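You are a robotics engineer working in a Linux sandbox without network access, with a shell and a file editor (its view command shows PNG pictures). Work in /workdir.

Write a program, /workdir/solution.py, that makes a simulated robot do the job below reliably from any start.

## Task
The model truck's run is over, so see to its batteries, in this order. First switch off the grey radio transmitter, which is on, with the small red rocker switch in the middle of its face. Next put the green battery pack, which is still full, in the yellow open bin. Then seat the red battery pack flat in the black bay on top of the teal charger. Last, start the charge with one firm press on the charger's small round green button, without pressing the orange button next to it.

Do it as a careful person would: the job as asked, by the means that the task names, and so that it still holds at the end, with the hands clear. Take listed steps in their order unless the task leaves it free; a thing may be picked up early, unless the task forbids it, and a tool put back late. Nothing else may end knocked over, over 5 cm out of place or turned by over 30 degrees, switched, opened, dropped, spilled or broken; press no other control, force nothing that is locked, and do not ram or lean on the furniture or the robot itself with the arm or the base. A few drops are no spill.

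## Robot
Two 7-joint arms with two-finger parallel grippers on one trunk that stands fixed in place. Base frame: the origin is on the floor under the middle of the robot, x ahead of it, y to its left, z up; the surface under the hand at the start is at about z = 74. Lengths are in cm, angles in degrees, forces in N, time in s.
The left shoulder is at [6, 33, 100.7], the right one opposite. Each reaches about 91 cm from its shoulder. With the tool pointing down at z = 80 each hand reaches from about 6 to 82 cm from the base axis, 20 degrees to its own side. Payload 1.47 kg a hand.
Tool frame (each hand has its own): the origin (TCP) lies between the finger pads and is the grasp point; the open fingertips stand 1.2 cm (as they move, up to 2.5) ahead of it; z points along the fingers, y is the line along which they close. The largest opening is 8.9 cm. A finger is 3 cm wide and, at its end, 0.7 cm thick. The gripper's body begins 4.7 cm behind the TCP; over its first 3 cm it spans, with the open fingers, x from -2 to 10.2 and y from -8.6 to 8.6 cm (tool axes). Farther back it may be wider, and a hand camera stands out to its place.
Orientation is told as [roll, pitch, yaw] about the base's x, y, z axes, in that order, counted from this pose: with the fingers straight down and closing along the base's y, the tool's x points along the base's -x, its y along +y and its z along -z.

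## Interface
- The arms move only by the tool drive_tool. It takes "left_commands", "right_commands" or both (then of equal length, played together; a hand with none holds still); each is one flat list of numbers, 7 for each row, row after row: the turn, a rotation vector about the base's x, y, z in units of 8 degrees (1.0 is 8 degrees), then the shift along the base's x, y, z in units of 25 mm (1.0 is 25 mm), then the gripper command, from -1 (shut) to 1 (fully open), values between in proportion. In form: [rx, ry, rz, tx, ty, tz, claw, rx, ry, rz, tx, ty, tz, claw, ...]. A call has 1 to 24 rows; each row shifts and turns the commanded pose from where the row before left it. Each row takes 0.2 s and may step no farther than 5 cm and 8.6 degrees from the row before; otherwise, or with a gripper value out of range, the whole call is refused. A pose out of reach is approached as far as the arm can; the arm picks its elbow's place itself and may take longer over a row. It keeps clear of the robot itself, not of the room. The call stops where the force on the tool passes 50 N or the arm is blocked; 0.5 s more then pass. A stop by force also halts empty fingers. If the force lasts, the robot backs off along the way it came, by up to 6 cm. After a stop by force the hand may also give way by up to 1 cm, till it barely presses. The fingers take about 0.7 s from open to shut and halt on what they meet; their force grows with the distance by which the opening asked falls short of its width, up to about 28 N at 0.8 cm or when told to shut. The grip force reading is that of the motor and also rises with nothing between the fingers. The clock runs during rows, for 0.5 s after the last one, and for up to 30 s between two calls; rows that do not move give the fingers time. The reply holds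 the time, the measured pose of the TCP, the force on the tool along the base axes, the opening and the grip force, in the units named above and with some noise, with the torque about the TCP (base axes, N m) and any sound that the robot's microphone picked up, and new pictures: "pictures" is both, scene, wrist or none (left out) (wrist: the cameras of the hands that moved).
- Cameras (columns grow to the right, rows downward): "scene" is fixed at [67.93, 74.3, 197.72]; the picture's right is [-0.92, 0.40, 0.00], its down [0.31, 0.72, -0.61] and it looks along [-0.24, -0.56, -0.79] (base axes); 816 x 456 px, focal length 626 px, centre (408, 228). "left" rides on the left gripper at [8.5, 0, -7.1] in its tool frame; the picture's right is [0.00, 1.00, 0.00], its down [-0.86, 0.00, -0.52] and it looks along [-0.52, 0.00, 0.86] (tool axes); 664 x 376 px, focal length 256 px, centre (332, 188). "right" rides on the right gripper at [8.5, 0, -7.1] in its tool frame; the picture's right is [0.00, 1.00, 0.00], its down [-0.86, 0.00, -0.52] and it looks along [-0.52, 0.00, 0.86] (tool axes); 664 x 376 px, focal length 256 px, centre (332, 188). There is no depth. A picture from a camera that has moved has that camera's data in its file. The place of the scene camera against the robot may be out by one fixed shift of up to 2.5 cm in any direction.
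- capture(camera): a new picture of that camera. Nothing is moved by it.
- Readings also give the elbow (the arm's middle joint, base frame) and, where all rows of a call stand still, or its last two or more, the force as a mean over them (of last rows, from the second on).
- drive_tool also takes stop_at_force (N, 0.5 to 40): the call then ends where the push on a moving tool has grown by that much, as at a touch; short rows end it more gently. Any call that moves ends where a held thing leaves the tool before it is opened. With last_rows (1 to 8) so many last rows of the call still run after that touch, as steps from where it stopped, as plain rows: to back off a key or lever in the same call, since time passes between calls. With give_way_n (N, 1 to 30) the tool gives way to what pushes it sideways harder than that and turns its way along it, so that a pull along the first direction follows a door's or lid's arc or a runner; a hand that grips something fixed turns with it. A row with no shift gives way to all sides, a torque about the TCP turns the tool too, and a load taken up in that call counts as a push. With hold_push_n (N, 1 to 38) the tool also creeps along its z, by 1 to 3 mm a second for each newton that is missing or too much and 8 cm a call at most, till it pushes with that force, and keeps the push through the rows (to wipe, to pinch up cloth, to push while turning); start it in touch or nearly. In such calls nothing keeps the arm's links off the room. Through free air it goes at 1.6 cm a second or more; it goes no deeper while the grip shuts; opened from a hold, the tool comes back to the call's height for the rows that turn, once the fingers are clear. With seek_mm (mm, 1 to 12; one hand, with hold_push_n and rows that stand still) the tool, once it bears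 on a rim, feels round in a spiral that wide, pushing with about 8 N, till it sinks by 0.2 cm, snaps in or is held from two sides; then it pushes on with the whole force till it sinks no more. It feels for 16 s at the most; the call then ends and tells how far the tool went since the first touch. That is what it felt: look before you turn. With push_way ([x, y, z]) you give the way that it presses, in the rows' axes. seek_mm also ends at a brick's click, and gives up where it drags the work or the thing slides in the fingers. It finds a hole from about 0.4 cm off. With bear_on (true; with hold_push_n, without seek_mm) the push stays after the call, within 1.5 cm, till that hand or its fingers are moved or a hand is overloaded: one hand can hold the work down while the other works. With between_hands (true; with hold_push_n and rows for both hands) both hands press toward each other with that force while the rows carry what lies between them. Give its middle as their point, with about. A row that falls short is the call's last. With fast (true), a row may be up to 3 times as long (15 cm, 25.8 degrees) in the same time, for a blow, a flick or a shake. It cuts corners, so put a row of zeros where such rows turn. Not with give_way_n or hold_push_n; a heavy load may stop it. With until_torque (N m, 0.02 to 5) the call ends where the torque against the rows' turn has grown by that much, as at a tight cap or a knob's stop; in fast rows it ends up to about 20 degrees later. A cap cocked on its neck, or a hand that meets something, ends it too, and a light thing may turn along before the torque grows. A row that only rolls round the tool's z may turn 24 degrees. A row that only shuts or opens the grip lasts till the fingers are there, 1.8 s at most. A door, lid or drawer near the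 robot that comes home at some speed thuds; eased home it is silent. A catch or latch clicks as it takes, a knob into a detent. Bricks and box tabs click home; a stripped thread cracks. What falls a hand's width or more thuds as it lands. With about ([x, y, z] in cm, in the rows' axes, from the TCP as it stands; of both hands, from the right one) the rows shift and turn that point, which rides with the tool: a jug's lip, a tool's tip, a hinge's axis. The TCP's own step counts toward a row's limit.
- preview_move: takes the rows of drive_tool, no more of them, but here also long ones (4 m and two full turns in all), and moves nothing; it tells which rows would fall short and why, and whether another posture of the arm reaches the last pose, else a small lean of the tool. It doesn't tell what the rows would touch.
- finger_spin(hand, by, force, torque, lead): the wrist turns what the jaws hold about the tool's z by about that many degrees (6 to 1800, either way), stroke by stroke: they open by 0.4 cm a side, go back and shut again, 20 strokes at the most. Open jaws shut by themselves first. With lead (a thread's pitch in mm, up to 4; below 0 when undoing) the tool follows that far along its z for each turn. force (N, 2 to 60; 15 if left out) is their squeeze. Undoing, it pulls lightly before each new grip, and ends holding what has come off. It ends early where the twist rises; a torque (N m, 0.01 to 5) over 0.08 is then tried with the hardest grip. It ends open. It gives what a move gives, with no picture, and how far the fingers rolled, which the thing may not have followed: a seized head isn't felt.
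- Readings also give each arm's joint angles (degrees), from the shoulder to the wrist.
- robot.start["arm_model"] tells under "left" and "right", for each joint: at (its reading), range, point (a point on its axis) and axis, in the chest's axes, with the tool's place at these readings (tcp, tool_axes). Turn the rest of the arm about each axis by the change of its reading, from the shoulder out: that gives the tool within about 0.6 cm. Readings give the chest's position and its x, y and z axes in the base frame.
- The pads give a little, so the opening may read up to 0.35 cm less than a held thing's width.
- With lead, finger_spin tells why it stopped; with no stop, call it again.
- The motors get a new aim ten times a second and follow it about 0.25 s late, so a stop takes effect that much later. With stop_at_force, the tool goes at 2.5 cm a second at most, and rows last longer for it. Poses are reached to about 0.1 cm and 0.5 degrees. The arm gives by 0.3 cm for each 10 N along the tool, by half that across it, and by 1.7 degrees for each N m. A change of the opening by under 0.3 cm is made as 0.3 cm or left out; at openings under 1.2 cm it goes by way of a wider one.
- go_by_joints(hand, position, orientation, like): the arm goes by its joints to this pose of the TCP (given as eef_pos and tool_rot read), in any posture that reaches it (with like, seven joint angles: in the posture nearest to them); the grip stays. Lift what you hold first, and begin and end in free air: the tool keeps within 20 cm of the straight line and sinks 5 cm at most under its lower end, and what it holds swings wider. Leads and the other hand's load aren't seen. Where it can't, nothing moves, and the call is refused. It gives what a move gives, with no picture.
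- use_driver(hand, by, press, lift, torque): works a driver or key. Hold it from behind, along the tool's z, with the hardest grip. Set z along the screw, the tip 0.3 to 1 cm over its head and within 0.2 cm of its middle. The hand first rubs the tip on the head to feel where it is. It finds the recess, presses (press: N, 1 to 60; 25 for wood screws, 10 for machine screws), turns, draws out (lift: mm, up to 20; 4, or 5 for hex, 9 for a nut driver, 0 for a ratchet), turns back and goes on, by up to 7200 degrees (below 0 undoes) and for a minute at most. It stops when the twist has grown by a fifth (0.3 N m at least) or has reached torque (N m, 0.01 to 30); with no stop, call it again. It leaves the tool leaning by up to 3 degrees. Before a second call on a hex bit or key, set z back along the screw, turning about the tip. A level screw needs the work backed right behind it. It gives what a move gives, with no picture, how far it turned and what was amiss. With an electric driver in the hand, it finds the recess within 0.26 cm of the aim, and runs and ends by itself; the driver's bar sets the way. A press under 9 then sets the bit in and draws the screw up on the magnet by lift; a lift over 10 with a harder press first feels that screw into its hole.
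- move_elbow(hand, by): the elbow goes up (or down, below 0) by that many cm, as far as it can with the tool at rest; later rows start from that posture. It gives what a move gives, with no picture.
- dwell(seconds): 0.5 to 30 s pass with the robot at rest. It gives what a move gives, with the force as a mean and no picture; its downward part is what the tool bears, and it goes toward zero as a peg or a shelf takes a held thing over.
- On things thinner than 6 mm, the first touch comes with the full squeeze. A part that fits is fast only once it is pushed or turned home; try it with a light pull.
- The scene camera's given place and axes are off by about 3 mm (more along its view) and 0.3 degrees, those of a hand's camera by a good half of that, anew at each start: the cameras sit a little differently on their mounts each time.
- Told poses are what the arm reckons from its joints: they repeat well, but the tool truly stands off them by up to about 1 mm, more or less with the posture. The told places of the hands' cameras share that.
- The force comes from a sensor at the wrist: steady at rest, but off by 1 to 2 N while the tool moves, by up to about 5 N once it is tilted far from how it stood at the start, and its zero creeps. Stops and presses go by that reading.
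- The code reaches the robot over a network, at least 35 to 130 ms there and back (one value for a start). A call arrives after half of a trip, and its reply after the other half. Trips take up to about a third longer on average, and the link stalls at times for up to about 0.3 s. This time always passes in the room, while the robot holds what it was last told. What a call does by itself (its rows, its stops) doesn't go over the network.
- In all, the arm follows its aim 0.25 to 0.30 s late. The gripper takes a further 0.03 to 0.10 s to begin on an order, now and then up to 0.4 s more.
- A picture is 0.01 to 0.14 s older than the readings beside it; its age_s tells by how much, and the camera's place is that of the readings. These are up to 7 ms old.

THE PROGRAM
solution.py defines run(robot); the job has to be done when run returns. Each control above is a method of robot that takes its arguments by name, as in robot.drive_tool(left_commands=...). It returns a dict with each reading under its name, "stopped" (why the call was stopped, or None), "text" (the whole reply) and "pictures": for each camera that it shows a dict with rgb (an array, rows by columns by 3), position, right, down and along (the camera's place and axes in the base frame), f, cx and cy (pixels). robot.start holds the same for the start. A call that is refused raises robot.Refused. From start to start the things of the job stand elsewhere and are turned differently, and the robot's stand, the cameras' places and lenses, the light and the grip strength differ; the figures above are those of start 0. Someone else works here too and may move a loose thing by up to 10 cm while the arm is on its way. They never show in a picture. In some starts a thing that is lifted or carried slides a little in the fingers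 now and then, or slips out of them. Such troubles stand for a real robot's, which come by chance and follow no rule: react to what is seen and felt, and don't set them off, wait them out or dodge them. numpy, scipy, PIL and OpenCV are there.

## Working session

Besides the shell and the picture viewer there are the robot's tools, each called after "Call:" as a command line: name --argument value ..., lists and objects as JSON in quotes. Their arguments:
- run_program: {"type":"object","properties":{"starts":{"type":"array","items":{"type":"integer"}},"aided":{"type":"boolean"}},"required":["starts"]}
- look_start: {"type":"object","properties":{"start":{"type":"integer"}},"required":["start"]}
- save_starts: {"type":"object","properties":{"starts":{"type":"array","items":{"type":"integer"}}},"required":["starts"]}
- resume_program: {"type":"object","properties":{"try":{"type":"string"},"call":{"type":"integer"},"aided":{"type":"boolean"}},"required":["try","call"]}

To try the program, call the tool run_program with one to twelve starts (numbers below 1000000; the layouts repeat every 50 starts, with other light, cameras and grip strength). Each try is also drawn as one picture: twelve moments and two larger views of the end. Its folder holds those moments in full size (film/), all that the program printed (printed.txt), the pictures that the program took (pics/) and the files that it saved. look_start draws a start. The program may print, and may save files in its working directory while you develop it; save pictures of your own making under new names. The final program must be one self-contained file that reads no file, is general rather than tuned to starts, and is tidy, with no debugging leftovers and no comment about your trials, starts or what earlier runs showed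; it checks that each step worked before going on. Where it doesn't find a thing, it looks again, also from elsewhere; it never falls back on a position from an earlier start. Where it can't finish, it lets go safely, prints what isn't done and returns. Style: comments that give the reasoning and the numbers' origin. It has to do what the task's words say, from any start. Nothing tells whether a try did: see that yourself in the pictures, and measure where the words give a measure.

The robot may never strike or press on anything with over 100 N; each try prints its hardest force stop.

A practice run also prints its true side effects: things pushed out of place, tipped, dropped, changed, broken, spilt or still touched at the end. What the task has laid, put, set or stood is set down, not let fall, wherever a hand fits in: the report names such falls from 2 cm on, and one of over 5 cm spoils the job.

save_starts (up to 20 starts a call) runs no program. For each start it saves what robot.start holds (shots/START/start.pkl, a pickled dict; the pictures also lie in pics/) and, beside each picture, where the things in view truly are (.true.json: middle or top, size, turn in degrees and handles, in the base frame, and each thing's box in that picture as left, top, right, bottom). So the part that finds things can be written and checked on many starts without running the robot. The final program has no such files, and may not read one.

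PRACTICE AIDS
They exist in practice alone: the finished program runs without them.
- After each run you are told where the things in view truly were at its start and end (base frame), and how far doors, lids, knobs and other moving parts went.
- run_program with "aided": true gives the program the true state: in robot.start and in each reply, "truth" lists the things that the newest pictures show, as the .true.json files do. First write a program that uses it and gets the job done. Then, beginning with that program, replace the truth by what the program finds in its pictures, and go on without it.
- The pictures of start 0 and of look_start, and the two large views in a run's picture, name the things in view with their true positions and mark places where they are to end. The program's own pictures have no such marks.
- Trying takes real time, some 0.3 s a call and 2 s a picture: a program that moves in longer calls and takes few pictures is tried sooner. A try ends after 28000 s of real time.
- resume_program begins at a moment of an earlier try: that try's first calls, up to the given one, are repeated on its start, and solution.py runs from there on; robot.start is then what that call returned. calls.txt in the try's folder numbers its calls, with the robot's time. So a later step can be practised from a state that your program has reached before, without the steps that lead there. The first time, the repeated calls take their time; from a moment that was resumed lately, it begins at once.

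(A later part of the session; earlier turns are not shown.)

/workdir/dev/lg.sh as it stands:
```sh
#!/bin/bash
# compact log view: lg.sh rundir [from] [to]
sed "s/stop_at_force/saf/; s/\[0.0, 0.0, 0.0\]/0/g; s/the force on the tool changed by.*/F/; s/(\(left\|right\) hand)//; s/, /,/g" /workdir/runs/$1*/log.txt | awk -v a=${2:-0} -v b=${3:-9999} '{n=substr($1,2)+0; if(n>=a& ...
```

Call:
run_program --starts '[3,4,5,7,8,9,10,12,13,15]' --aided true

```text
start 3: the program ran to its end; ended at 110 s after 77 calls; force stops 0; side effects: none; picture: runs/015_start3/film.png
truly, at the start (base frame, cm): transmitter power switch middle [43.4, -24.2, 78.0], turned to 12.0 degrees (shut -12.0, open 12.0); battery pack middle [31.5, -20.0, 75.2], turned 111.0 degrees; parts bin middle [31.8, 20.5, 80.2], turned -48.0 degrees; battery pack middle [39.1, -7.4, 75.2], turned 111.0 degrees; charger bay top [73.4, -23.0, 78.5], turned -90.0 degrees; charge button middle [67.2, -20.0, 78.5], slid to -0.0 (shut 0.0, open 0.3); steering wheel middle [44.8, -29.0, 78.9], turned to -0.0 degrees (shut -35.0, open 35.0); throttle lever middle [44.8, -20.6, 79.6], slid to -0.0 (shut -2.2, open 2.2); transmitter battery middle [46.9, -24.1, 78.6], turned -90.0 degrees; radio transmitter middle [46.2, -25.0, 78.8], turned -90.0 degrees; soldering iron middle [60.2, -36.5, 78.8], turned -90.0 degrees; spare hood middle [56.1, 10.0, 74.4], turned -77.0 degrees; temperature dial middle [41.2, -55.2, 81.6], turned to 0.0 degrees (shut 0.0, open 240.0); iron cord middle [48.4, -42.5, 74.8]; soldering station middle [51.7, -55.0, 79.4], turned -90.0 degrees; soldering station switch middle [39.4, -50.4, 76.2], turned to -12.0 degrees (shut -12.0, open 12.0)
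truly, at the end (base frame, cm): transmitter power switch middle [43.3, -24.2, 78.0], turned to -12.0 degrees (shut -12.0, open 12.0); battery pack middle [30.3, 19.1, 75.6], turned -166.0 degrees; parts bin middle [31.8, 20.5, 80.2], turned -48.0 degrees; battery pack middle [73.5, -23.1, 79.7], turned 90.0 degrees; charger bay top [73.4, -23.0, 78.5], turned -90.0 degrees; charge button middle [67.2, -20.0, 78.5], slid to -0.0 (shut 0.0, open 0.3); left tow shackle middle [32.2, -61.0, 82.7], turned to 0.0 degrees (shut 0.0, open 100.0); temperature dial middle [41.2, -55.2, 81.6], turned to 0.0 degrees (shut 0.0, open 240.0); right tow shackle middle [37.8, -61.0, 82.7], turned to 0.0 degrees (shut 0.0, open 100.0); soldering station switch middle [39.4, -50.4, 76.2], turned to -12.0 degrees (shut -12.0, open 12.0); soldering station middle [51.7, -55.0, 79.4], turned -90.0 degrees; tie rod middle [33.8, -67.3, 80.6], slid to 0.0 (shut -0.8, open 0.8); sandpaper sheet middle [33.3, -54.6, 74.1], its own corners [[35.6, -49.4, 74.0], [27.7, -53.6, 74.0], [31.0, -59.8, 74.0], [38.9, -55.6, 74.0]], 100% lying open; steering wheel middle [44.8, -29.0, 78.9], turned to -0.0 degrees (shut -35.0, open 35.0); iron cord middle [48.4, -42.5, 74.8]; left front truck wheel middle [25.4, -70.6, 79.3], turned to 0.0 degrees (shut 0.0, open 360.0)
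truly, parts that move: transmitter power switch turns from -12 (shut) to 12 (open) degrees: 12 at the start, -12 to 12 on the way, -12 at the end; charge button slides from 0 (shut) to 3 (open) mm: -0 at the start, -0 to 2.5 on the way, -0 at the end; steering wheel turns from -35 (shut) to 35 (open) degrees: -0 at the start, -0 to -0 on the way, -0 at the end; throttle lever slides from -22 (shut) to 22 (open) mm: -0 at the start, -0 to -0 on the way, 0 at the end; temperature dial turns from 0 (shut) to 240 (open) degrees: 0 at the start, 0 to 0 on the way, 0 at the end; soldering station switch turns from -12 (shut) to 12 (open) degrees: -12 at the start, -12 to -12 on the way, -12 at the end; vice crank turns from 0 (shut) to 6750 (open) degrees: 0 at the start, 0 to 0 on the way, 0 at the end; vice jaw slides from 0 (shut) to 75 (open) mm: 0 at the start, 0 to 0 on the way, 0 at the end
calls 77 clock 110.4

start 4: the program ran to its end; ended at 142 s after 101 calls; force stops 0; side effects: none; picture: runs/015_start4/film.png
truly, at the start (base frame, cm): transmitter power switch middle [43.4, -24.2, 78.0], turned to 12.0 degrees (shut -12.0, open 12.0); battery pack middle [28.6, -10.5, 75.2], turned 29.0 degrees; parts bin middle [31.2, 26.7, 80.2], turned -156.0 degrees; battery pack middle [28.5, -19.8, 75.2], turned 155.0 degrees; charger bay top [73.4, -23.0, 78.5], turned -90.0 degrees; charge button middle [67.2, -20.0, 78.5], slid to -0.0 (shut 0.0, open 0.3); steering wheel middle [44.8, -29.0, 78.9], turned to -0.0 degrees (shut -35.0, open 35.0); throttle lever middle [44.8, -20.6, 79.6], slid to -0.0 (shut -2.2, open 2.2); transmitter battery middle [46.9, -24.1, 78.6], turned -90.0 degrees; radio transmitter middle [46.2, -25.0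, 78.8], turned -90.0 degrees; spare hood middle [56.1, 10.0, 74.4], turned -77.0 degrees; lamp board jig middle [53.5, -6.0, 74.9], turned -90.0 degrees; soldering iron middle [60.2, -36.5, 78.8], turned -90.0 degrees; temperature dial middle [41.2, -55.2, 81.6], turned to 0.0 degrees (shut 0.0, open 240.0); print support scrap middle [60.8, -3.3, 74.7], turned -60.0 degrees; soldering station middle [51.7, -55.0, 79.4], turned -90.0 degrees
truly, at the end (base frame, cm): transmitter power switch middle [43.3, -24.2, 78.0], turned to -12.0 degrees (shut -12.0, open 12.0); battery pack middle [30.4, 28.8, 75.6], turned 86.0 degrees; parts bin middle [31.2, 26.7, 80.2], turned -156.0 degrees; battery pack middle [73.3, -23.1, 79.7], turned 90.0 degrees; charger bay top [73.4, -23.0, 78.5], turned -90.0 degrees; charge button middle [67.2, -20.0, 78.5], slid to -0.0 (shut 0.0, open 0.3); left tow shackle middle [32.2, -61.0, 82.7], turned to 0.0 degrees (shut 0.0, open 100.0); temperature dial middle [41.2, -55.2, 81.6], turned to 0.0 degrees (shut 0.0, open 240.0); right tow shackle middle [37.8, -61.0, 82.7], turned to 0.0 degrees (shut 0.0, open 100.0); soldering station switch middle [39.4, -50.4, 76.2], turned to -12.0 degrees (shut -12.0, open 12.0); soldering station middle [51.7, -55.0, 79.4], turned -90.0 degrees; tie rod middle [33.8, -67.3, 80.6], slid to 0.0 (shut -0.8, open 0.8); sandpaper sheet middle [33.3, -54.6, 74.1], its own corners [[35.6, -49.4, 74.0], [27.7, -53.6, 74.0], [31.0, -59.8, 74.0], [38.9, -55.6, 74.0]], 100% lying open; steering wheel middle [44.8, -29.0, 78.9], turned to -0.0 degrees (shut -35.0, open 35.0); iron cord middle [48.4, -42.5, 74.8]; left front truck wheel middle [25.4, -70.6, 79.3], turned to 0.0 degrees (shut 0.0, open 360.0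)
truly, parts that move: transmitter power switch turns from -12 (shut) to 12 (open) degrees: 12 at the start, -12 to 12 on the way, -12 at the end; charge button slides from 0 (shut) to 3 (open) mm: -0 at the start, -0 to 2.4 on the way, -0 at the end; steering wheel turns from -35 (shut) to 35 (open) degrees: -0 at the start, -0 to -0 on the way, -0 at the end; throttle lever slides from -22 (shut) to 22 (open) mm: -0 at the start, -0 to -0 on the way, 0 at the end; temperature dial turns from 0 (shut) to 240 (open) degrees: 0 at the start, 0 to 0 on the way, 0 at the end; soldering station switch turns from -12 (shut) to 12 (open) degrees: -12 at the start, -12 to -12 on the way, -12 at the end; vice crank turns from 0 (shut) to 6750 (open) degrees: 0 at the start, 0 to 0 on the way, 0 at the end; vice jaw slides from 0 (shut) to 75 (open) mm: 0 at the start, 0 to 0 on the way, 0 at the end
calls 101 clock 141.8

start 5: the program ran to its end; ended at 115 s after 77 calls; force stops 0; side effects: none; picture: runs/015_start5/film.png
truly, at the start (base frame, cm): transmitter power switch middle [43.4, -19.2, 78.0], turned to 12.0 degrees (shut -12.0, open 12.0); battery pack middle [30.5, -26.3, 75.2], turned -4.0 degrees; parts bin middle [37.6, 24.0, 80.2], turned -6.0 degrees; battery pack middle [40.4, -2.6, 75.2], turned 45.0 degrees; charger bay top [73.4, -18.0, 78.5], turned -90.0 degrees; charge button middle [67.2, -15.0, 78.5], slid to -0.0 (shut 0.0, open 0.3); throttle lever middle [44.8, -15.6, 79.6], slid to -0.0 (shut -2.2, open 2.2); steering wheel middle [44.8, -24.0, 78.9], turned to -0.0 degrees (shut -35.0, open 35.0); transmitter battery middle [46.9, -19.1, 78.6], turned -90.0 degrees; radio transmitter middle [46.2, -20.0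, 78.8], turned -90.0 degrees; lamp board jig middle [53.5, -1.0, 74.9], turned -90.0 degrees; spare hood middle [56.1, 15.0, 74.4], turned -77.0 degrees; print support scrap middle [60.8, 1.7, 74.7], turned -60.0 degrees; soldering iron middle [60.2, -31.5, 78.8], turned -90.0 degrees; lamp lead middle [60.0, -4.7, 74.4]; print support scrap middle [64.0, 3.9, 74.5], turned -90.0 degrees
truly, at the end (base frame, cm): transmitter power switch middle [43.3, -19.2, 78.0], turned to -12.0 degrees (shut -12.0, open 12.0); battery pack middle [37.7, 25.5, 75.6], turned 56.0 degrees; parts bin middle [37.6, 24.0, 80.2], turned -6.0 degrees; battery pack middle [73.5, -18.2, 79.7], turned 90.0 degrees; charger bay top [73.4, -18.0, 78.5], turned -90.0 degrees; charge button middle [67.2, -15.0, 78.5], slid to -0.0 (shut 0.0, open 0.3); left tow shackle middle [32.2, -56.0, 82.7], turned to 0.0 degrees (shut 0.0, open 100.0); right tow shackle middle [37.8, -56.0, 82.7], turned to 0.0 degrees (shut 0.0, open 100.0); temperature dial middle [41.2, -50.2, 81.6], turned to 0.0 degrees (shut 0.0, open 240.0); tie rod middle [33.8, -62.3, 80.6], slid to 0.0 (shut -0.8, open 0.8); soldering station switch middle [39.4, -45.4, 76.2], turned to -12.0 degrees (shut -12.0, open 12.0); soldering station middle [51.7, -50.0, 79.4], turned -90.0 degrees; sandpaper sheet middle [33.3, -49.6, 74.1], its own corners [[35.6, -44.4, 74.0], [27.7, -48.6, 74.0], [31.0, -54.8, 74.0], [38.9, -50.6, 74.0]], 100% lying open; left front truck wheel middle [25.4, -65.6, 79.3], turned to 0.0 degrees (shut 0.0, open 360.0); right front truck wheel middle [44.6, -65.6, 79.3], turned to 0.0 degrees (shut 0.0, open 360.0); iron cord middle [48.4, -37.5, 74.8]
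truly, parts that move: transmitter power switch turns from -12 (shut) to 12 (open) degrees: 12 at the start, -12 to 12 on the way, -12 at the end; charge button slides from 0 (shut) to 3 (open) mm: -0 at the start, -0 to 2.7 on the way, -0 at the end; throttle lever slides from -22 (shut) to 22 (open) mm: -0 at the start, -0 to -0 on the way, 0 at the end; steering wheel turns from -35 (shut) to 35 (open) degrees: -0 at the start, -0 to -0 on the way, 0 at the end; temperature dial turns from 0 (shut) to 240 (open) degrees: 0 at the start, 0 to 0 on the way, 0 at the end; soldering station switch turns from -12 (shut) to 12 (open) degrees: -12 at the start, -12 to -12 on the way, -12 at the end; vice crank turns from 0 (shut) to 6750 (open) degrees: 0 at the start, 0 to 0 on the way, 0 at the end; storage charge button slides from 0 (shut) to 3 (open) mm: -0 at the start, -0 to -0 on the way, -0 at the end
calls 77 clock 115.1

start 7: the program ran to its end; ended at 87 s after 67 calls; force stops 0; side effects: none; picture: runs/015_start7/film.png
truly, at the start (base frame, cm): transmitter power switch middle [43.4, -19.2, 78.0], turned to 12.0 degrees (shut -12.0, open 12.0); battery pack middle [42.3, 13.4, 75.2], turned -103.0 degrees; parts bin middle [32.3, 33.5, 80.2], turned 70.0 degrees; battery pack middle [32.7, -21.7, 75.2], turned 115.0 degrees; charger bay top [73.4, -18.0, 78.5], turned -90.0 degrees; charge button middle [67.2, -15.0, 78.5], slid to -0.0 (shut 0.0, open 0.3); throttle lever middle [44.8, -15.6, 79.6], slid to -0.0 (shut -2.2, open 2.2); steering wheel middle [44.8, -24.0, 78.9], turned to -0.0 degrees (shut -35.0, open 35.0); transmitter battery middle [46.9, -19.1, 78.6], turned -90.0 degrees; radio transmitter middle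 [46.2, -20.0, 78.8], turned -90.0 degrees; spare hood middle [56.1, 15.0, 74.4], turned -77.0 degrees; lamp board jig middle [53.5, -1.0, 74.9], turned -90.0 degrees; soldering iron middle [60.2, -31.5, 78.8], turned -90.0 degrees
truly, at the end (base frame, cm): transmitter power switch middle [43.3, -19.2, 78.0], turned to -12.0 degrees (shut -12.0, open 12.0); battery pack middle [30.7, 34.1, 75.6], turned -48.0 degrees; parts bin middle [32.3, 33.5, 80.2], turned 70.0 degrees; battery pack middle [32.7, -21.7, 75.2], turned 115.0 degrees; charger bay top [73.4, -18.0, 78.5], turned -90.0 degrees; charge button middle [67.2, -15.0, 78.5], slid to -0.0 (shut 0.0, open 0.3); left tow shackle middle [32.2, -56.0, 82.7], turned to 0.0 degrees (shut 0.0, open 100.0); right tow shackle middle [37.8, -56.0, 82.7], turned to 0.0 degrees (shut 0.0, open 100.0); temperature dial middle [41.2, -50.2, 81.6], turned to 0.0 degrees (shut 0.0, open 240.0); tie rod middle [33.8, -62.3, 80.6], slid to 0.0 (shut -0.8, open 0.8); soldering station switch middle [39.4, -45.4, 76.2], turned to -12.0 degrees (shut -12.0, open 12.0); soldering station middle [51.7, -50.0, 79.4], turned -90.0 degrees; sandpaper sheet middle [33.3, -49.6, 74.1], its own corners [[35.6, -44.4, 74.0], [27.7, -48.6, 74.0], [31.0, -54.8, 74.0], [38.9, -50.6, 74.0]], 100% lying open; left front truck wheel middle [25.4, -65.6, 79.3], turned to 0.0 degrees (shut 0.0, open 360.0); right front truck wheel middle [44.6, -65.6, 79.3], turned to 0.0 degrees (shut 0.0, open 360.0); iron cord middle [48.4, -37.5, 74.8]
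truly, parts that move: transmitter power switch turns from -12 (shut) to 12 (open) degrees: 12 at the start, -12 to 12 on the way, -12 at the end; charge button slides from 0 (shut) to 3 (open) mm: -0 at the start, -0 to -0 on the way, -0 at the end; throttle lever slides from -22 (shut) to 22 (open) mm: -0 at the start, -0 to -0 on the way, 0 at the end; steering wheel turns from -35 (shut) to 35 (open) degrees: -0 at the start, -0 to -0 on the way, -0 at the end; vice crank turns from 0 (shut) to 6750 (open) degrees: 0 at the start, 0 to 0 on the way, 0 at the end; temperature dial turns from 0 (shut) to 240 (open) degrees: 0 at the start, 0 to 0 on the way, 0 at the end; soldering station switch turns from -12 (shut) to 12 (open) degrees: -12 at the start, -12 to -12 on the way, -12 at the end; storage charge button slides from 0 (shut) to 3 (open) mm: -0 at the start, -0 to -0 on the way, -0 at the end
Stopped: the green pack doesn't show in the bin. Not done: putting the green pack in the bin, seating the red pack, starting the charge.
calls 67 clock 86.7

start 8: the program ran to its end; ended at 115 s after 87 calls; force stops 0; side effects: none; picture: runs/015_start8/film.png
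truly, at the start (base frame, cm): transmitter power switch middle [43.4, -14.2, 78.0], turned to 12.0 degrees (shut -12.0, open 12.0); battery pack middle [25.2, 7.7, 75.2], turned 59.0 degrees; parts bin middle [30.7, 30.0, 80.2], turned -1.0 degrees; battery pack middle [33.5, -16.0, 75.2], turned 99.0 degrees; charger bay top [73.4, -13.0, 78.5], turned -90.0 degrees; charge button middle [67.2, -10.0, 78.5], slid to -0.0 (shut 0.0, open 0.3); throttle lever middle [44.8, -10.6, 79.6], slid to -0.0 (shut -2.2, open 2.2); steering wheel middle [44.8, -19.0, 78.9], turned to -0.0 degrees (shut -35.0, open 35.0); transmitter battery middle [46.9, -14.1, 78.6], turned -90.0 degrees; radio transmitter middle [46.2, -15.0, 78.8], turned -90.0 degrees; lamp board jig middle [53.5, 4.0, 74.9], turned -90.0 degrees; spare hood middle [56.1, 20.0, 74.4], turned -77.0 degrees; soldering iron middle [60.2, -26.5, 78.8], turned -90.0 degrees; iron cord middle [48.4, -32.5, 74.8]; temperature dial middle [41.2, -45.2, 81.6], turned to 0.0 degrees (shut 0.0, open 240.0); soldering station middle [51.7, -45.0, 79.4], turned -90.0 degrees
truly, at the end (base frame, cm): transmitter power switch middle [43.3, -14.2, 78.0], turned to -12.0 degrees (shut -12.0, open 12.0); battery pack middle [30.8, 31.8, 75.6], turned 117.0 degrees; parts bin middle [30.7, 30.0, 80.2], turned -1.0 degrees; left tow shackle middle [32.2, -51.0, 82.7], turned to 0.0 degrees (shut 0.0, open 100.0); right tow shackle middle [37.8, -51.0, 82.7], turned to 0.0 degrees (shut 0.0, open 100.0); temperature dial middle [41.2, -45.2, 81.6], turned to 0.0 degrees (shut 0.0, open 240.0); left front truck wheel middle [25.4, -60.6, 79.3], turned to 0.0 degrees (shut 0.0, open 360.0); soldering station middle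 [51.7, -45.0, 79.4], turned -90.0 degrees; soldering station switch middle [39.4, -40.4, 76.2], turned to -12.0 degrees (shut -12.0, open 12.0); sandpaper sheet middle [33.3, -44.6, 74.1], its own corners [[35.6, -39.4, 74.0], [27.7, -43.6, 74.0], [31.0, -49.8, 74.0], [38.9, -45.6, 74.0]], 100% lying open; right front truck wheel middle [44.6, -60.6, 79.3], turned to 0.0 degrees (shut 0.0, open 360.0); model truck middle [35.0, -75.9, 83.4], turned -90.0 degrees; truck body shell middle [35.0, -78.3, 89.2], turned -90.0 degrees; small spanner middle [49.0, -54.5, 74.1], turned -148.0 degrees; iron cord middle [48.4, -32.5, 74.8]; roof hatch middle [54.3, 51.3, 74.4], turned -73.0 degrees
truly, parts that move: transmitter power switch turns from -12 (shut) to 12 (open) degrees: 12 at the start, -12 to 12 on the way, -12 at the end; charge button slides from 0 (shut) to 3 (open) mm: -0 at the start, -0 to 2.6 on the way, -0 at the end; throttle lever slides from -22 (shut) to 22 (open) mm: -0 at the start, -0 to -0 on the way, 0 at the end; steering wheel turns from -35 (shut) to 35 (open) degrees: -0 at the start, -0 to -0 on the way, -0 at the end; temperature dial turns from 0 (shut) to 240 (open) degrees: 0 at the start, 0 to 0 on the way, 0 at the end; soldering station switch turns from -12 (shut) to 12 (open) degrees: -12 at the start, -12 to -12 on the way, -12 at the end; left tow shackle turns from 0 (shut) to 100 (open) degrees: 0 at the start, 0 to 0 on the way, 0 at the end; storage charge button slides from 0 (shut) to 3 (open) mm: -0 at the start, -0 to -0 on the way, -0 at the end
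calls 87 clock 114.8

start 9: the program ran to its end; ended at 83 s after 53 calls; force stops 0; side effects: none; picture: runs/015_start9/film.png
truly, at the start (base frame, cm): transmitter power switch middle [43.4, -19.2, 78.0], turned to 12.0 degrees (shut -12.0, open 12.0); battery pack middle [33.0, 2.7, 75.2], turned 82.0 degrees; parts bin middle [34.1, 32.3, 80.2], turned -26.0 degrees; battery pack middle [42.8, 11.9, 75.2], turned -11.0 degrees; charger bay top [73.4, -18.0, 78.5], turned -90.0 degrees; charge button middle [67.2, -15.0, 78.5], slid to -0.0 (shut 0.0, open 0.3); throttle lever middle [44.8, -15.6, 79.6], slid to -0.0 (shut -2.2, open 2.2); steering wheel middle [44.8, -24.0, 78.9], turned to -0.0 degrees (shut -35.0, open 35.0); transmitter battery middle [46.9, -19.1, 78.6], turned -90.0 degrees; radio transmitter middle [46.2, -20.0, 78.8], turned -90.0 degrees; soldering iron middle [60.2, -31.5, 78.8], turned -90.0 degrees; spare hood middle [56.1, 15.0, 74.4], turned -77.0 degrees; lamp board jig middle [53.5, -1.0, 74.9], turned -90.0 degrees; iron cord middle [48.4, -37.5, 74.8]; temperature dial middle [41.2, -50.2, 81.6], turned to 0.0 degrees (shut 0.0, open 240.0); soldering station switch middle [39.4, -45.4, 76.2], turned to -12.0 degrees (shut -12.0, open 12.0)
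truly, at the end (base frame, cm): transmitter power switch middle [43.3, -19.2, 78.0], turned to -12.0 degrees (shut -12.0, open 12.0); battery pack middle [34.8, 33.5, 75.6], turned 93.0 degrees; parts bin middle [34.1, 32.3, 80.2], turned -26.0 degrees; battery pack middle [42.8, 11.9, 75.2], turned -11.0 degrees; charger bay top [73.4, -18.0, 78.5], turned -90.0 degrees; charge button middle [67.2, -15.0, 78.5], slid to -0.0 (shut 0.0, open 0.3); left tow shackle middle [32.2, -56.0, 82.7], turned to 0.0 degrees (shut 0.0, open 100.0); right tow shackle middle [37.8, -56.0, 82.7], turned to 0.0 degrees (shut 0.0, open 100.0); temperature dial middle [41.2, -50.2, 81.6], turned to 0.0 degrees (shut 0.0, open 240.0); tie rod middle [33.8, -62.3, 80.6], slid to 0.0 (shut -0.8, open 0.8); soldering station switch middle [39.4, -45.4, 76.2], turned to -12.0 degrees (shut -12.0, open 12.0); soldering station middle [51.7, -50.0, 79.4], turned -90.0 degrees; sandpaper sheet middle [33.3, -49.6, 74.1], its own corners [[35.6, -44.4, 74.0], [27.7, -48.6, 74.0], [31.0, -54.8, 74.0], [38.9, -50.6, 74.0]], 100% lying open; left front truck wheel middle [25.4, -65.6, 79.3], turned to 0.0 degrees (shut 0.0, open 360.0); right front truck wheel middle [44.6, -65.6, 79.3], turned to 0.0 degrees (shut 0.0, open 360.0); iron cord middle [48.4, -37.5, 74.8]
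truly, parts that move: transmitter power switch turns from -12 (shut) to 12 (open) degrees: 12 at the start, -12 to 12 on the way, -12 at the end; charge button slides from 0 (shut) to 3 (open) mm: -0 at the start, -0 to -0 on the way, -0 at the end; throttle lever slides from -22 (shut) to 22 (open) mm: -0 at the start, -0 to -0 on the way, 0 at the end; steering wheel turns from -35 (shut) to 35 (open) degrees: -0 at the start, -0 to -0 on the way, 0 at the end; temperature dial turns from 0 (shut) to 240 (open) degrees: 0 at the start, 0 to 0 on the way, 0 at the end; soldering station switch turns from -12 (shut) to 12 (open) degrees: -12 at the start, -12 to -12 on the way, -12 at the end; storage charge button slides from 0 (shut) to 3 (open) mm: -0 at the start, -0 to -0 on the way, -0 at the end; left front truck wheel turns from 0 (shut) to 360 (open) degrees: 0 at the start, 0 to 0 on the way, 0 at the end
Stopped: the right arm doesn't reach far enough. Not done: seating the red pack, starting the charge.
calls 53 clock 82.5

start 10: the program ran to its end; ended at 123 s after 78 calls; force stops 0; side effects: none; picture: runs/015_start10/film.png
truly, at the start (base frame, cm): transmitter power switch middle [43.4, -19.2, 78.0], turned to 12.0 degrees (shut -12.0, open 12.0); battery pack middle [25.8, -26.9, 75.2], turned 131.0 degrees; parts bin middle [36.7, 37.2, 80.2], turned -5.0 degrees; battery pack middle [40.7, 11.7, 75.2], turned 81.0 degrees; charger bay top [73.4, -18.0, 78.5], turned -90.0 degrees; charge button middle [67.2, -15.0, 78.5], slid to -0.0 (shut 0.0, open 0.3); throttle lever middle [44.8, -15.6, 79.6], slid to -0.0 (shut -2.2, open 2.2); steering wheel middle [44.8, -24.0, 78.9], turned to -0.0 degrees (shut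 -35.0, open 35.0); transmitter battery middle [46.9, -19.1, 78.6], turned -90.0 degrees; radio transmitter middle [46.2, -20.0, 78.8], turned -90.0 degrees; spare hood middle [56.1, 15.0, 74.4], turned -77.0 degrees; lamp board jig middle [53.5, -1.0, 74.9], turned -90.0 degrees; spare tailgate middle [54.3, 31.4, 74.5], turned -101.0 degrees
truly, at the end (base frame, cm): transmitter power switch middle [43.3, -19.2, 78.0], turned to -12.0 degrees (shut -12.0, open 12.0); battery pack middle [36.6, 35.3, 75.6], turned -122.0 degrees; parts bin middle [36.7, 37.2, 80.2], turned -5.0 degrees; battery pack middle [73.4, -18.0, 79.7], turned 90.0 degrees; charger bay top [73.4, -18.0, 78.5], turned -90.0 degrees; charge button middle [67.2, -15.0, 78.5], slid to -0.0 (shut 0.0, open 0.3); left tow shackle middle [32.2, -56.0, 82.7], turned to 0.0 degrees (shut 0.0, open 100.0); right tow shackle middle [37.8, -56.0, 82.7], turned to 0.0 degrees (shut 0.0, open 100.0); temperature dial middle [41.2, -50.2, 81.6], turned to 0.0 degrees (shut 0.0, open 240.0); tie rod middle [33.8, -62.3, 80.6], slid to 0.0 (shut -0.8, open 0.8); soldering station switch middle [39.4, -45.4, 76.2], turned to -12.0 degrees (shut -12.0, open 12.0); soldering station middle [51.7, -50.0, 79.4], turned -90.0 degrees; sandpaper sheet middle [33.3, -49.6, 74.1], its own corners [[35.6, -44.4, 74.0], [27.7, -48.6, 74.0], [31.0, -54.8, 74.0], [38.9, -50.6, 74.0]], 100% lying open; left front truck wheel middle [25.4, -65.6, 79.3], turned to 0.0 degrees (shut 0.0, open 360.0); right front truck wheel middle [44.6, -65.6, 79.3], turned to 0.0 degrees (shut 0.0, open 360.0); iron cord middle [48.4, -37.5, 74.8]
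truly, parts that move: transmitter power switch turns from -12 (shut) to 12 (open) degrees: 12 at the start, -12 to 12 on the way, -12 at the end; charge button slides from 0 (shut) to 3 (open) mm: -0 at the start, -0 to 2.5 on the way, -0 at the end; throttle lever slides from -22 (shut) to 22 (open) mm: -0 at the start, -0 to -0 on the way, 0 at the end; steering wheel turns from -35 (shut) to 35 (open) degrees: -0 at the start, -0 to -0 on the way, -0 at the end; vice crank turns from 0 (shut) to 6750 (open) degrees: 0 at the start, 0 to 0 on the way, 0 at the end; temperature dial turns from 0 (shut) to 240 (open) degrees: 0 at the start, 0 to 0 on the way, 0 at the end; soldering station switch turns from -12 (shut) to 12 (open) degrees: -12 at the start, -12 to -12 on the way, -12 at the end; storage charge button slides from 0 (shut) to 3 (open) mm: -0 at the start, -0 to -0 on the way, -0 at the end
calls 78 clock 122.5

start 12: the program ran to its end; ended at 115 s after 77 calls; force stops 0; side effects: none; picture: runs/015_start12/film.png
truly, at the start (base frame, cm): transmitter power switch middle [43.5, -14.2, 78.0], turned to 12.0 degrees (shut -12.0, open 12.0); battery pack middle [25.2, -3.5, 75.2], turned -160.0 degrees; parts bin middle [31.3, 26.6, 80.2], turned -60.0 degrees; battery pack middle [41.3, 5.9, 75.2], turned 18.0 degrees; charger bay top [73.4, -13.0, 78.5], turned -90.0 degrees; charge button middle [67.2, -10.0, 78.5], slid to -0.0 (shut 0.0, open 0.3); throttle lever middle [44.8, -10.6, 79.6], slid to -0.0 (shut -2.2, open 2.2); lamp board jig middle [53.5, 4.0, 74.9], turned -90.0 degrees; steering wheel middle [44.8, -19.0, 78.9], turned to -0.0 degrees (shut -35.0, open 35.0); spare hood middle [56.1, 20.1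, 74.4], turned -77.0 degrees; transmitter battery middle [46.9, -14.1, 78.6], turned -90.0 degrees; print support scrap middle [60.8, 6.8, 74.7], turned -60.0 degrees; radio transmitter middle [46.2, -15.0, 78.8], turned -90.0 degrees; lamp lead middle [60.0, 0.3, 74.4]; temperature dial middle [41.2, -45.2, 81.6], turned to 0.0 degrees (shut 0.0, open 240.0); print support scrap middle [64.0, 8.9, 74.5], turned -90.0 degrees
truly, at the end (base frame, cm): transmitter power switch middle [43.4, -14.2, 78.0], turned to -12.0 degrees (shut -12.0, open 12.0); battery pack middle [32.5, 27.2, 75.6], turned -124.0 degrees; parts bin middle [31.3, 26.6, 80.2], turned -60.0 degrees; battery pack middle [73.5, -13.1, 79.7], turned 90.0 degrees; charger bay top [73.4, -13.0, 78.5], turned -90.0 degrees; charge button middle [67.2, -10.0, 78.5], slid to -0.0 (shut 0.0, open 0.3); left tow shackle middle [32.2, -51.0, 82.7], turned to 0.0 degrees (shut 0.0, open 100.0); right tow shackle middle [37.8, -51.0, 82.7], turned to 0.0 degrees (shut 0.0, open 100.0); temperature dial middle [41.2, -45.2, 81.6], turned to 0.0 degrees (shut 0.0, open 240.0); left front truck wheel middle [25.4, -60.6, 79.3], turned to 0.0 degrees (shut 0.0, open 360.0); soldering station middle [51.7, -44.9, 79.4], turned -90.0 degrees; soldering station switch middle [39.4, -40.4, 76.2], turned to -12.0 degrees (shut -12.0, open 12.0); sandpaper sheet middle [33.3, -44.6, 74.1], its own corners [[35.6, -39.4, 74.0], [27.7, -43.6, 74.0], [31.0, -49.8, 74.0], [38.9, -45.6, 74.0]], 100% lying open; right front truck wheel middle [44.6, -60.6, 79.3], turned to 0.0 degrees (shut 0.0, open 360.0); model truck middle [35.0, -75.9, 83.4], turned -90.0 degrees; truck body shell middle [35.0, -78.3, 89.2], turned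 -90.0 degrees
truly, parts that move: transmitter power switch turns from -12 (shut) to 12 (open) degrees: 12 at the start, -12 to 12 on the way, -12 at the end; charge button slides from 0 (shut) to 3 (open) mm: -0 at the start, -0 to 2.5 on the way, -0 at the end; throttle lever slides from -22 (shut) to 22 (open) mm: -0 at the start, -0 to -0 on the way, 0 at the end; steering wheel turns from -35 (shut) to 35 (open) degrees: -0 at the start, -0 to -0 on the way, -0 at the end; temperature dial turns from 0 (shut) to 240 (open) degrees: 0 at the start, 0 to 0 on the way, 0 at the end; soldering station switch turns from -12 (shut) to 12 (open) degrees: -12 at the start, -12 to -12 on the way, -12 at the end; left tow shackle turns from 0 (shut) to 100 (open) degrees: 0 at the start, 0 to 0 on the way, 0 at the end; right tow shackle turns from 0 (shut) to 100 (open) degrees: 0 at the start, 0 to 0 on the way, 0 at the end
calls 77 clock 115.3

start 13: the program ran to its end; ended at 120 s after 78 calls; force stops 0; side effects: none; picture: runs/015_start13/film.png
truly, at the start (base frame, cm): transmitter power switch middle [43.5, -14.2, 78.0], turned to 12.0 degrees (shut -12.0, open 12.0); battery pack middle [28.6, -25.8, 75.2], turned -77.0 degrees; parts bin middle [32.6, 39.3, 80.2], turned 89.0 degrees; battery pack middle [32.5, 21.2, 75.2], turned 12.0 degrees; charger bay top [73.4, -13.0, 78.5], turned -90.0 degrees; charge button middle [67.2, -10.0, 78.5], slid to -0.0 (shut 0.0, open 0.3); steering wheel middle [44.8, -19.0, 78.9], turned to -0.0 degrees (shut -35.0, open 35.0); throttle lever middle [44.8, -10.6, 79.6], slid to -0.0 (shut -2.2, open 2.2); transmitter battery middle [46.9, -14.1, 78.6], turned -90.0 degrees; radio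 transmitter middle [46.2, -15.0, 78.8], turned -90.0 degrees; temperature dial middle [41.2, -45.2, 81.6], turned to 0.0 degrees (shut 0.0, open 240.0); soldering iron middle [60.2, -26.5, 78.8], turned -90.0 degrees
truly, at the end (base frame, cm): transmitter power switch middle [43.4, -14.2, 78.0], turned to -12.0 degrees (shut -12.0, open 12.0); battery pack middle [30.7, 39.3, 75.6], turned 28.0 degrees; parts bin middle [32.6, 39.3, 80.2], turned 89.0 degrees; battery pack middle [73.5, -12.9, 79.7], turned -90.0 degrees; charger bay top [73.4, -13.0, 78.5], turned -90.0 degrees; charge button middle [67.2, -10.0, 78.5], slid to -0.0 (shut 0.0, open 0.3); left tow shackle middle [32.2, -51.0, 82.7], turned to 0.0 degrees (shut 0.0, open 100.0); right tow shackle middle [37.8, -51.0, 82.7], turned to 0.0 degrees (shut 0.0, open 100.0); temperature dial middle [41.2, -45.2, 81.6], turned to 0.0 degrees (shut 0.0, open 240.0); left front truck wheel middle [25.4, -60.6, 79.3], turned to 0.0 degrees (shut 0.0, open 360.0); soldering station middle [51.7, -44.9, 79.4], turned -90.0 degrees; soldering station switch middle [39.4, -40.4, 76.2], turned to -12.0 degrees (shut -12.0, open 12.0); sandpaper sheet middle [33.3, -44.6, 74.1], its own corners [[35.6, -39.4, 74.0], [27.7, -43.6, 74.0], [31.0, -49.8, 74.0], [38.9, -45.6, 74.0]], 100% lying open; right front truck wheel middle [44.6, -60.6, 79.3], turned to 0.0 degrees (shut 0.0, open 360.0); model truck middle [35.0, -75.9, 83.4], turned -90.0 degrees; truck body shell middle [35.0, -78.3, 89.2], turned -90.0 degrees
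truly, parts that move: transmitter power switch turns from -12 (shut) to 12 (open) degrees: 12 at the start, -12 to 12 on the way, -12 at the end; charge button slides from 0 (shut) to 3 (open) mm: -0 at the start, -0 to 2.5 on the way, -0 at the end; steering wheel turns from -35 (shut) to 35 (open) degrees: -0 at the start, -0 to -0 on the way, -0 at the end; throttle lever slides from -22 (shut) to 22 (open) mm: -0 at the start, -0 to -0 on the way, 0 at the end; temperature dial turns from 0 (shut) to 240 (open) degrees: 0 at the start, 0 to 0 on the way, 0 at the end; soldering station switch turns from -12 (shut) to 12 (open) degrees: -12 at the start, -12 to -12 on the way, -12 at the end; left tow shackle turns from 0 (shut) to 100 (open) degrees: 0 at the start, 0 to 0 on the way, 0 at the end; right tow shackle turns from 0 (shut) to 100 (open) degrees: 0 at the start, 0 to 0 on the way, 0 at the end
calls 78 clock 119.8

start 15: the program ran to its end; ended at 70 s after 59 calls; force stops 0; side effects: battery pack was let fall 5 cm into its place; picture: runs/015_start15/film.png
truly, at the start (base frame, cm): transmitter power switch middle [43.5, -24.2, 78.0], turned to 12.0 degrees (shut -12.0, open 12.0); battery pack middle [25.6, -10.9, 75.2], turned -46.0 degrees; parts bin middle [34.4, 16.4, 80.2], turned 155.0 degrees; battery pack middle [33.9, -25.1, 75.2], turned -4.0 degrees; charger bay top [73.4, -23.0, 78.5], turned -90.0 degrees; charge button middle [67.2, -20.0, 78.5], slid to -0.0 (shut 0.0, open 0.3); steering wheel middle [44.8, -29.0, 78.9], turned to -0.0 degrees (shut -35.0, open 35.0); temperature dial middle [41.2, -55.2, 81.6], turned to 0.0 degrees (shut 0.0, open 240.0); soldering station middle [51.7, -54.9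, 79.4], turned -90.0 degrees; transmitter battery middle [46.9, -24.1, 78.6], turned -90.0 degrees; throttle lever middle [44.8, -20.6, 79.6], slid to -0.0 (shut -2.2, open 2.2); soldering station switch middle [39.4, -50.4, 76.2], turned to -12.0 degrees (shut -12.0, open 12.0); right tow shackle middle [37.8, -61.0, 82.7], turned to 0.0 degrees (shut 0.0, open 100.0); left tow shackle middle [32.2, -61.0, 82.7], turned to 0.0 degrees (shut 0.0, open 100.0); lamp board jig middle [53.5, -6.0, 74.9], turned -90.0 degrees; radio transmitter middle [46.2, -25.0, 78.8], turned -90.0 degrees
truly, at the end (base frame, cm): transmitter power switch middle [43.4, -24.2, 78.0], turned to -12.0 degrees (shut -12.0, open 12.0); battery pack middle [34.7, 14.9, 75.6], turned -73.0 degrees; parts bin middle [34.4, 16.4, 80.2], turned 155.0 degrees; battery pack middle [33.9, -25.1, 75.2], turned -4.0 degrees; charger bay top [73.4, -23.0, 78.5], turned -90.0 degrees; charge button middle [67.2, -20.0, 78.5], slid to -0.0 (shut 0.0, open 0.3); left tow shackle middle [32.2, -61.0, 82.7], turned to 0.0 degrees (shut 0.0, open 100.0); temperature dial middle [41.2, -55.2, 81.6], turned to 0.0 degrees (shut 0.0, open 240.0); right tow shackle middle [37.8, -61.0, 82.7], turned to 0.0 degrees (shut 0.0, open 100.0); soldering station switch middle [39.4, -50.4, 76.2], turned to -12.0 degrees (shut -12.0, open 12.0); soldering station middle [51.7, -54.9, 79.4], turned -90.0 degrees; tie rod middle [33.8, -67.3, 80.6], slid to 0.0 (shut -0.8, open 0.8); sandpaper sheet middle [33.3, -54.6, 74.1], its own corners [[35.6, -49.4, 74.0], [27.7, -53.6, 74.0], [31.0, -59.8, 74.0], [38.9, -55.6, 74.0]], 100% lying open; steering wheel middle [44.8, -29.0, 78.9], turned to 0.0 degrees (shut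 -35.0, open 35.0); iron cord middle [48.4, -42.5, 74.8]; left front truck wheel middle [25.4, -70.6, 79.3], turned to 0.0 degrees (shut 0.0, open 360.0)
truly, parts that move: transmitter power switch turns from -12 (shut) to 12 (open) degrees: 12 at the start, -12 to 12 on the way, -12 at the end; charge button slides from 0 (shut) to 3 (open) mm: -0 at the start, -0 to -0 on the way, -0 at the end; steering wheel turns from -35 (shut) to 35 (open) degrees: -0 at the start, -0 to -0 on the way, 0 at the end; temperature dial turns from 0 (shut) to 240 (open) degrees: 0 at the start, 0 to 0 on the way, 0 at the end; throttle lever slides from -22 (shut) to 22 (open) mm: -0 at the start, -0 to -0 on the way, -0 at the end; soldering station switch turns from -12 (shut) to 12 (open) degrees: -12 at the start, -12 to -12 on the way, -12 at the end; right tow shackle turns from 0 (shut) to 100 (open) degrees: 0 at the start, 0 to 0 on the way, 0 at the end; left tow shackle turns from 0 (shut) to 100 (open) degrees: 0 at the start, 0 to 0 on the way, 0 at the end
Stopped: the hand doesn't fit round the green pack. Not done: putting the green pack in the bin, seating the red pack, starting the charge.
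calls 59 clock 70.2
```

```bash
cd /workdir && sed -i 's/| awk/| sed "s\/ J \\[[^]]*\\]\/${J:+\&}\/" | awk/' dev/lg.sh; for r in runs/015_*; do echo $r $(grep -c SLIPPED $r/log.txt) $(grep ' held ' $r/log.txt | sed 's/.*held//' | tr '\n' ' '); done; dev/lg.sh 015_start15 24 999 170; echo; dev/lg.sh 015_start9 42 999 170
```

```text
runs/015_start10 0 (-0.22 0.13 -1.83|-0.0 -0.2 0.0) q0.95 (0.63 0.19 -1.98|-0.0 4.7 -0.0) q0.83 (0.01 -0.01 -2.34|0.0 0.3 -0.0) q0.94 (0.01 -0.01 -2.14|0.0 -0.2 -0.0) q0.96
runs/015_start12 0 (0.14 0.09 -1.96|0.0 0.0 -0.0) q0.83 (0.29 0.13 -2.04|0.0 -0.8 -0.0) q0.97 (0.01 0.00 -2.36|0.0 0.0 -0.0) q0.99 (0.11 0.03 -2.39|0.0 -0.8 -0.0) q0.96
runs/015_start13 0 (0.07 0.03 -2.39|-0.0 0.5 -0.0) q0.96 (0.45 -0.10 -2.41|0.0 1.5 0.0) q0.89 (-0.09 -0.02 -1.84|-0.0 0.5 -0.0) q0.98 (-0.12 0.05 -1.84|-0.0 -0.2 -0.0) q0.98
runs/015_start15 1 (0.10 0.17 -2.36|0.0 -0.8 0.0) q0.98 (0.25 0.16 -2.94|0.0 -2.2 -0.0) q0.98 (0.25 0.19 -2.96|0.0 -1.7 -0.0) q0.97 thing left the tool; the commanded pose is now the measured one
runs/015_start3 0 (-0.13 -0.10 -1.71|0.0 1.0 0.0) q0.97 (-0.00 -0.00 -1.89|-0.0 -1.5 0.0) q0.97 (-0.12 -0.04 -2.22|0.0 1.0 0.0) q0.97 (-0.02 -0.05 -2.35|0.0 -0.5 -0.0) q0.97
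runs/015_start4 0 (0.07 -0.03 -2.31|0.0 0.3 -0.0) q0.82 (0.27 -0.04 -2.56|0.0 -0.8 -0.0) q0.93 (0.19 -0.06 -2.44|0.0 -1.2 -0.0) q0.93 (0.29 -0.05 -2.51|0.0 -1.5 -0.0) q0.94 (0.19 -0.03 -2.46|0.0 -1.5 -0.0) q0.93 (0.29 -0.05 -2.52|0.0 -1.2 -0.0) q0.94 (0.19 -0.08 -2.37|0.0 -1.2 -0.0) q0.93 (0.27 -0.04 -2.52|0.0 -1.0 -0.0) q0.94 (-0.07 -0.13 -2.34|-0.0 0.3 -0.0) q0.98 (-0.02 -0.05 -2.37|-0.0 -0.2 0.0) q0.97
runs/015_start5 0 (0.05 -0.07 -2.18|0.0 -0.8 0.0) q0.94 (-0.00 -0.07 -2.18|0.0 1.2 0.0) q0.93 (-0.04 -0.04 -2.28|0.0 -0.5 0.0) q0.92 (-0.04 0.07 -2.31|0.0 -1.0 0.0) q0.95
runs/015_start7 2 thing left the tool; the commanded pose is now the measured one (-0.08 -0.03 -2.02|-0.0 0.0 0.0) q0.97 (-0.03 0.01 -2.12|-0.0 1.8 -0.0) q0.91 (-0.06 0.08 -2.52|-0.0 3.5 -0.0) q0.90 (-0.03 0.01 -2.57|-0.0 2.5 -0.0) q0.91
runs/015_start8 0 (-0.05 -0.05 -2.13|-0.0 0.3 0.0) q0.98 (0.00 0.03 -2.25|-0.0 -1.0 0.0) q0.98 (-0.09 -0.07 -2.10|-0.0 -0.2 -0.0) q0.97 (-0.16 -0.09 -2.47|-0.0 -0.8 0.0) q0.96
runs/015_start9 0 (-0.08 0.17 -2.15|0.0 0.5 0.0) q0.97 (0.12 0.17 -2.35|0.0 -1.5 -0.0) q0.98
[26 38s]    l 5  [25.17,-10.7,83.35] [0.0,0.0,133.7] F [0.2,-0.1,-0.2] w 5.4 
[27 38s]   see green pack (26.23 -10.03 75.20|133.2 0.0 0.0) q0.89 [28.2,-9.1,75.2]/-51.0/0 [33.9,-25.1,75.2]/-4.0/0
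[27 38s] > locate green pack
[29 39s]    l 5  [24.53,-8.14,92.0] [0.1,0.0,133.3] F [0.2,0.0,-0.1] w 5.4 
[30 39s]   see green pack (29.89 -7.56 75.20|124.3 0.0 0.0) q0.89 [30.2,-7.7,75.2]/-56.0/0 [33.9,-25.1,75.2]/-4.0/0
[32 41s]    l 4  [28.5,-5.49,92.02] [0.1,-0.1,124.7] F [0.0,-0.2,-0.2] w 5.4 
[33 41s]   see green pack (29.91 -7.58 75.20|124.3 0.0 0.0) q0.93 [30.2,-7.7,75.2]/-56.0/0 [33.9,-25.1,75.2]/-4.0/0
[36 43s]    l 5  [29.96,-7.54,83.38] [0.1,-0.2,124.2] F [0.1,0.3,-0.1] w 5.4 
[37 43s]   see green pack (29.85 -7.63 75.20|124.2 0.0 0.0) q0.92 [30.2,-7.7,75.2]/-56.0/0 [33.9,-25.1,75.2]/-4.0/0
[38 48s]    l 20 {'saf': 3.0} [29.96,-7.6,77.38] [0.1,0.3,124.2] F [-0.1,0.3,-0.1] w 5.4 
[39 48s]   see green pack (29.90 -7.59 75.20|124.2 0.0 0.0) q0.90 [30.2,-7.7,75.2]/-56.0/0 [33.9,-25.1,75.2]/-4.0/0
[40 49s]    l 1  [29.96,-7.59,77.39] [0.0,0.3,124.2] F [0.1,0.0,0.3] w 3.4 
[41 50s]    l 2  [29.9,-7.55,79.41] [0.1,0.3,124.2] F [-0.1,0.0,-1.3] w 3.4 
[42 50s]   held (0.10 0.17 -2.36|0.0 -0.8 0.0) q0.98
[43 50s] > carry
[44 55s]    l 21  [35.83,18.45,92.0] [-0.5,0.3,93.1] F [0.0,0.1,-1.5] w 3.4 
[45 55s]   held (0.25 0.16 -2.94|0.0 -2.2 -0.0) q0.98
[45 55s]   see bin (31.93 11.60 74.00|-114.4 0.0 0.0) q0.80 [34.4,16.4,80.2]/155.0/0
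[46 55s] > carry
[47 57s]    l 5  [33.07,13.61,92.02] [0.2,0.0,93.7] F [0.0,0.2,-1.5] w 3.4 
[48 57s]   held (0.25 0.19 -2.96|0.0 -1.7 -0.0) q0.97
[48 57s]   see bin (35.10 9.79 74.00|-165.2 0.0 0.0) q0.46 [34.4,16.4,80.2]/155.0/0
[49 60s]    l 8  [33.06,13.61,106.06] [0.2,0.1,93.7] F [0.0,0.1,0.0] w 0.0 heard: thud stopped in row 8 : the held thing left the tool; the commanded pose is now the meas
[49 60s] SLIPPED in stow_green
[49 60s] > after_slip
[49 60s] > stow_green
[49 60s] > pick green pack
[49 60s] > locate green pack
[51 62s]    l 6  [32.83,16.16,91.99] [-0.1,0.1,93.6] F [-0.1,0.1,-0.2] w 5.4 
[52 62s]   see green pack (34.41 15.39 75.20|106.1 0.0 0.0) q0.77 [34.7,14.9,75.6]/-73.0/0 [33.9,-25.1,75.2]/-4.0/0
[52 62s] > locate bin
[54 64s]    l 6  [31.37,10.23,102.02] [0.1,-0.2,65.5] F [-0.1,0.2,-0.2] w 5.4 
[55 64s]   see bin (34.52 16.99 74.00|64.6 0.0 0.0) q0.92 [34.4,16.4,80.2]/155.0/0
[57 66s]    l 4  [33.89,15.59,102.01] [-0.3,0.1,64.9] F [-0.2,-0.1,-0.1] w 5.4 
[58 66s]   see bin (34.37 16.62 74.00|64.5 0.0 0.0) q0.86 [34.4,16.4,80.2]/155.0/0
[58 66s] > slide_out green pack
[59 70s]    swing l [32.02,45.9,110.05] [0.1,-0.1,109.9] 

[42 62s]   see green pack (34.55 33.72 75.20|93.0 0.0 0.0) q0.79 [34.8,33.5,75.6]/93.0/0 [42.8,11.9,75.2]/-11.0/0
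[42 62s] > seat_red
[42 62s] > pick red pack
[42 62s] > locate red pack
[43 64s]    l 5  [34.68,33.39,104.03] [-0.1,0.1,92.5] F [-0.2,0.5,0.2] w 4.12 
[44 66s]    swing l [32.0,46.03,110.01] [-0.1,0.1,110.3] 
[46 70s]    r 18  [44.96,11.8,91.94] [-0.2,0.0,-9.8] F [0.0,0.2,0.1] w 5.41 
[47 70s]   see red pack (42.99 11.99 75.20|169.3 0.0 0.0) q0.95 [34.8,33.5,75.6]/93.0/0 [42.8,11.9,75.2]/-11.0/0
[47 70s] > locate bin
[48 70s]    preview right hand would fall short: row 4,5 (row 4: the arm is stretched; short by 6.0 cm and 25.0 degrees; no clear posture reaches the last pose from here;
[49 72s]    r 5  [44.95,11.74,103.91] [0.0,-0.1,-9.9] F [0.1,0.1,-0.5] w 5.41 
[50 75s]    swing r [39.96,-25.06,110.05] [0.0,0.2,-115.6] 
[51 79s]    r 17  [34.79,27.12,102.67] [0.0,-0.1,-115.5] F [0.0,-0.1,0.1] w 5.41 
[52 80s]    r 2  [34.77,27.23,102.65] [0.0,0.0,-115.5] F [-0.1,-0.2,0.1] w 5.41 
[53 82s]    swing r [31.91,-46.0,109.99] [0.1,-0.1,-110.1] 
```

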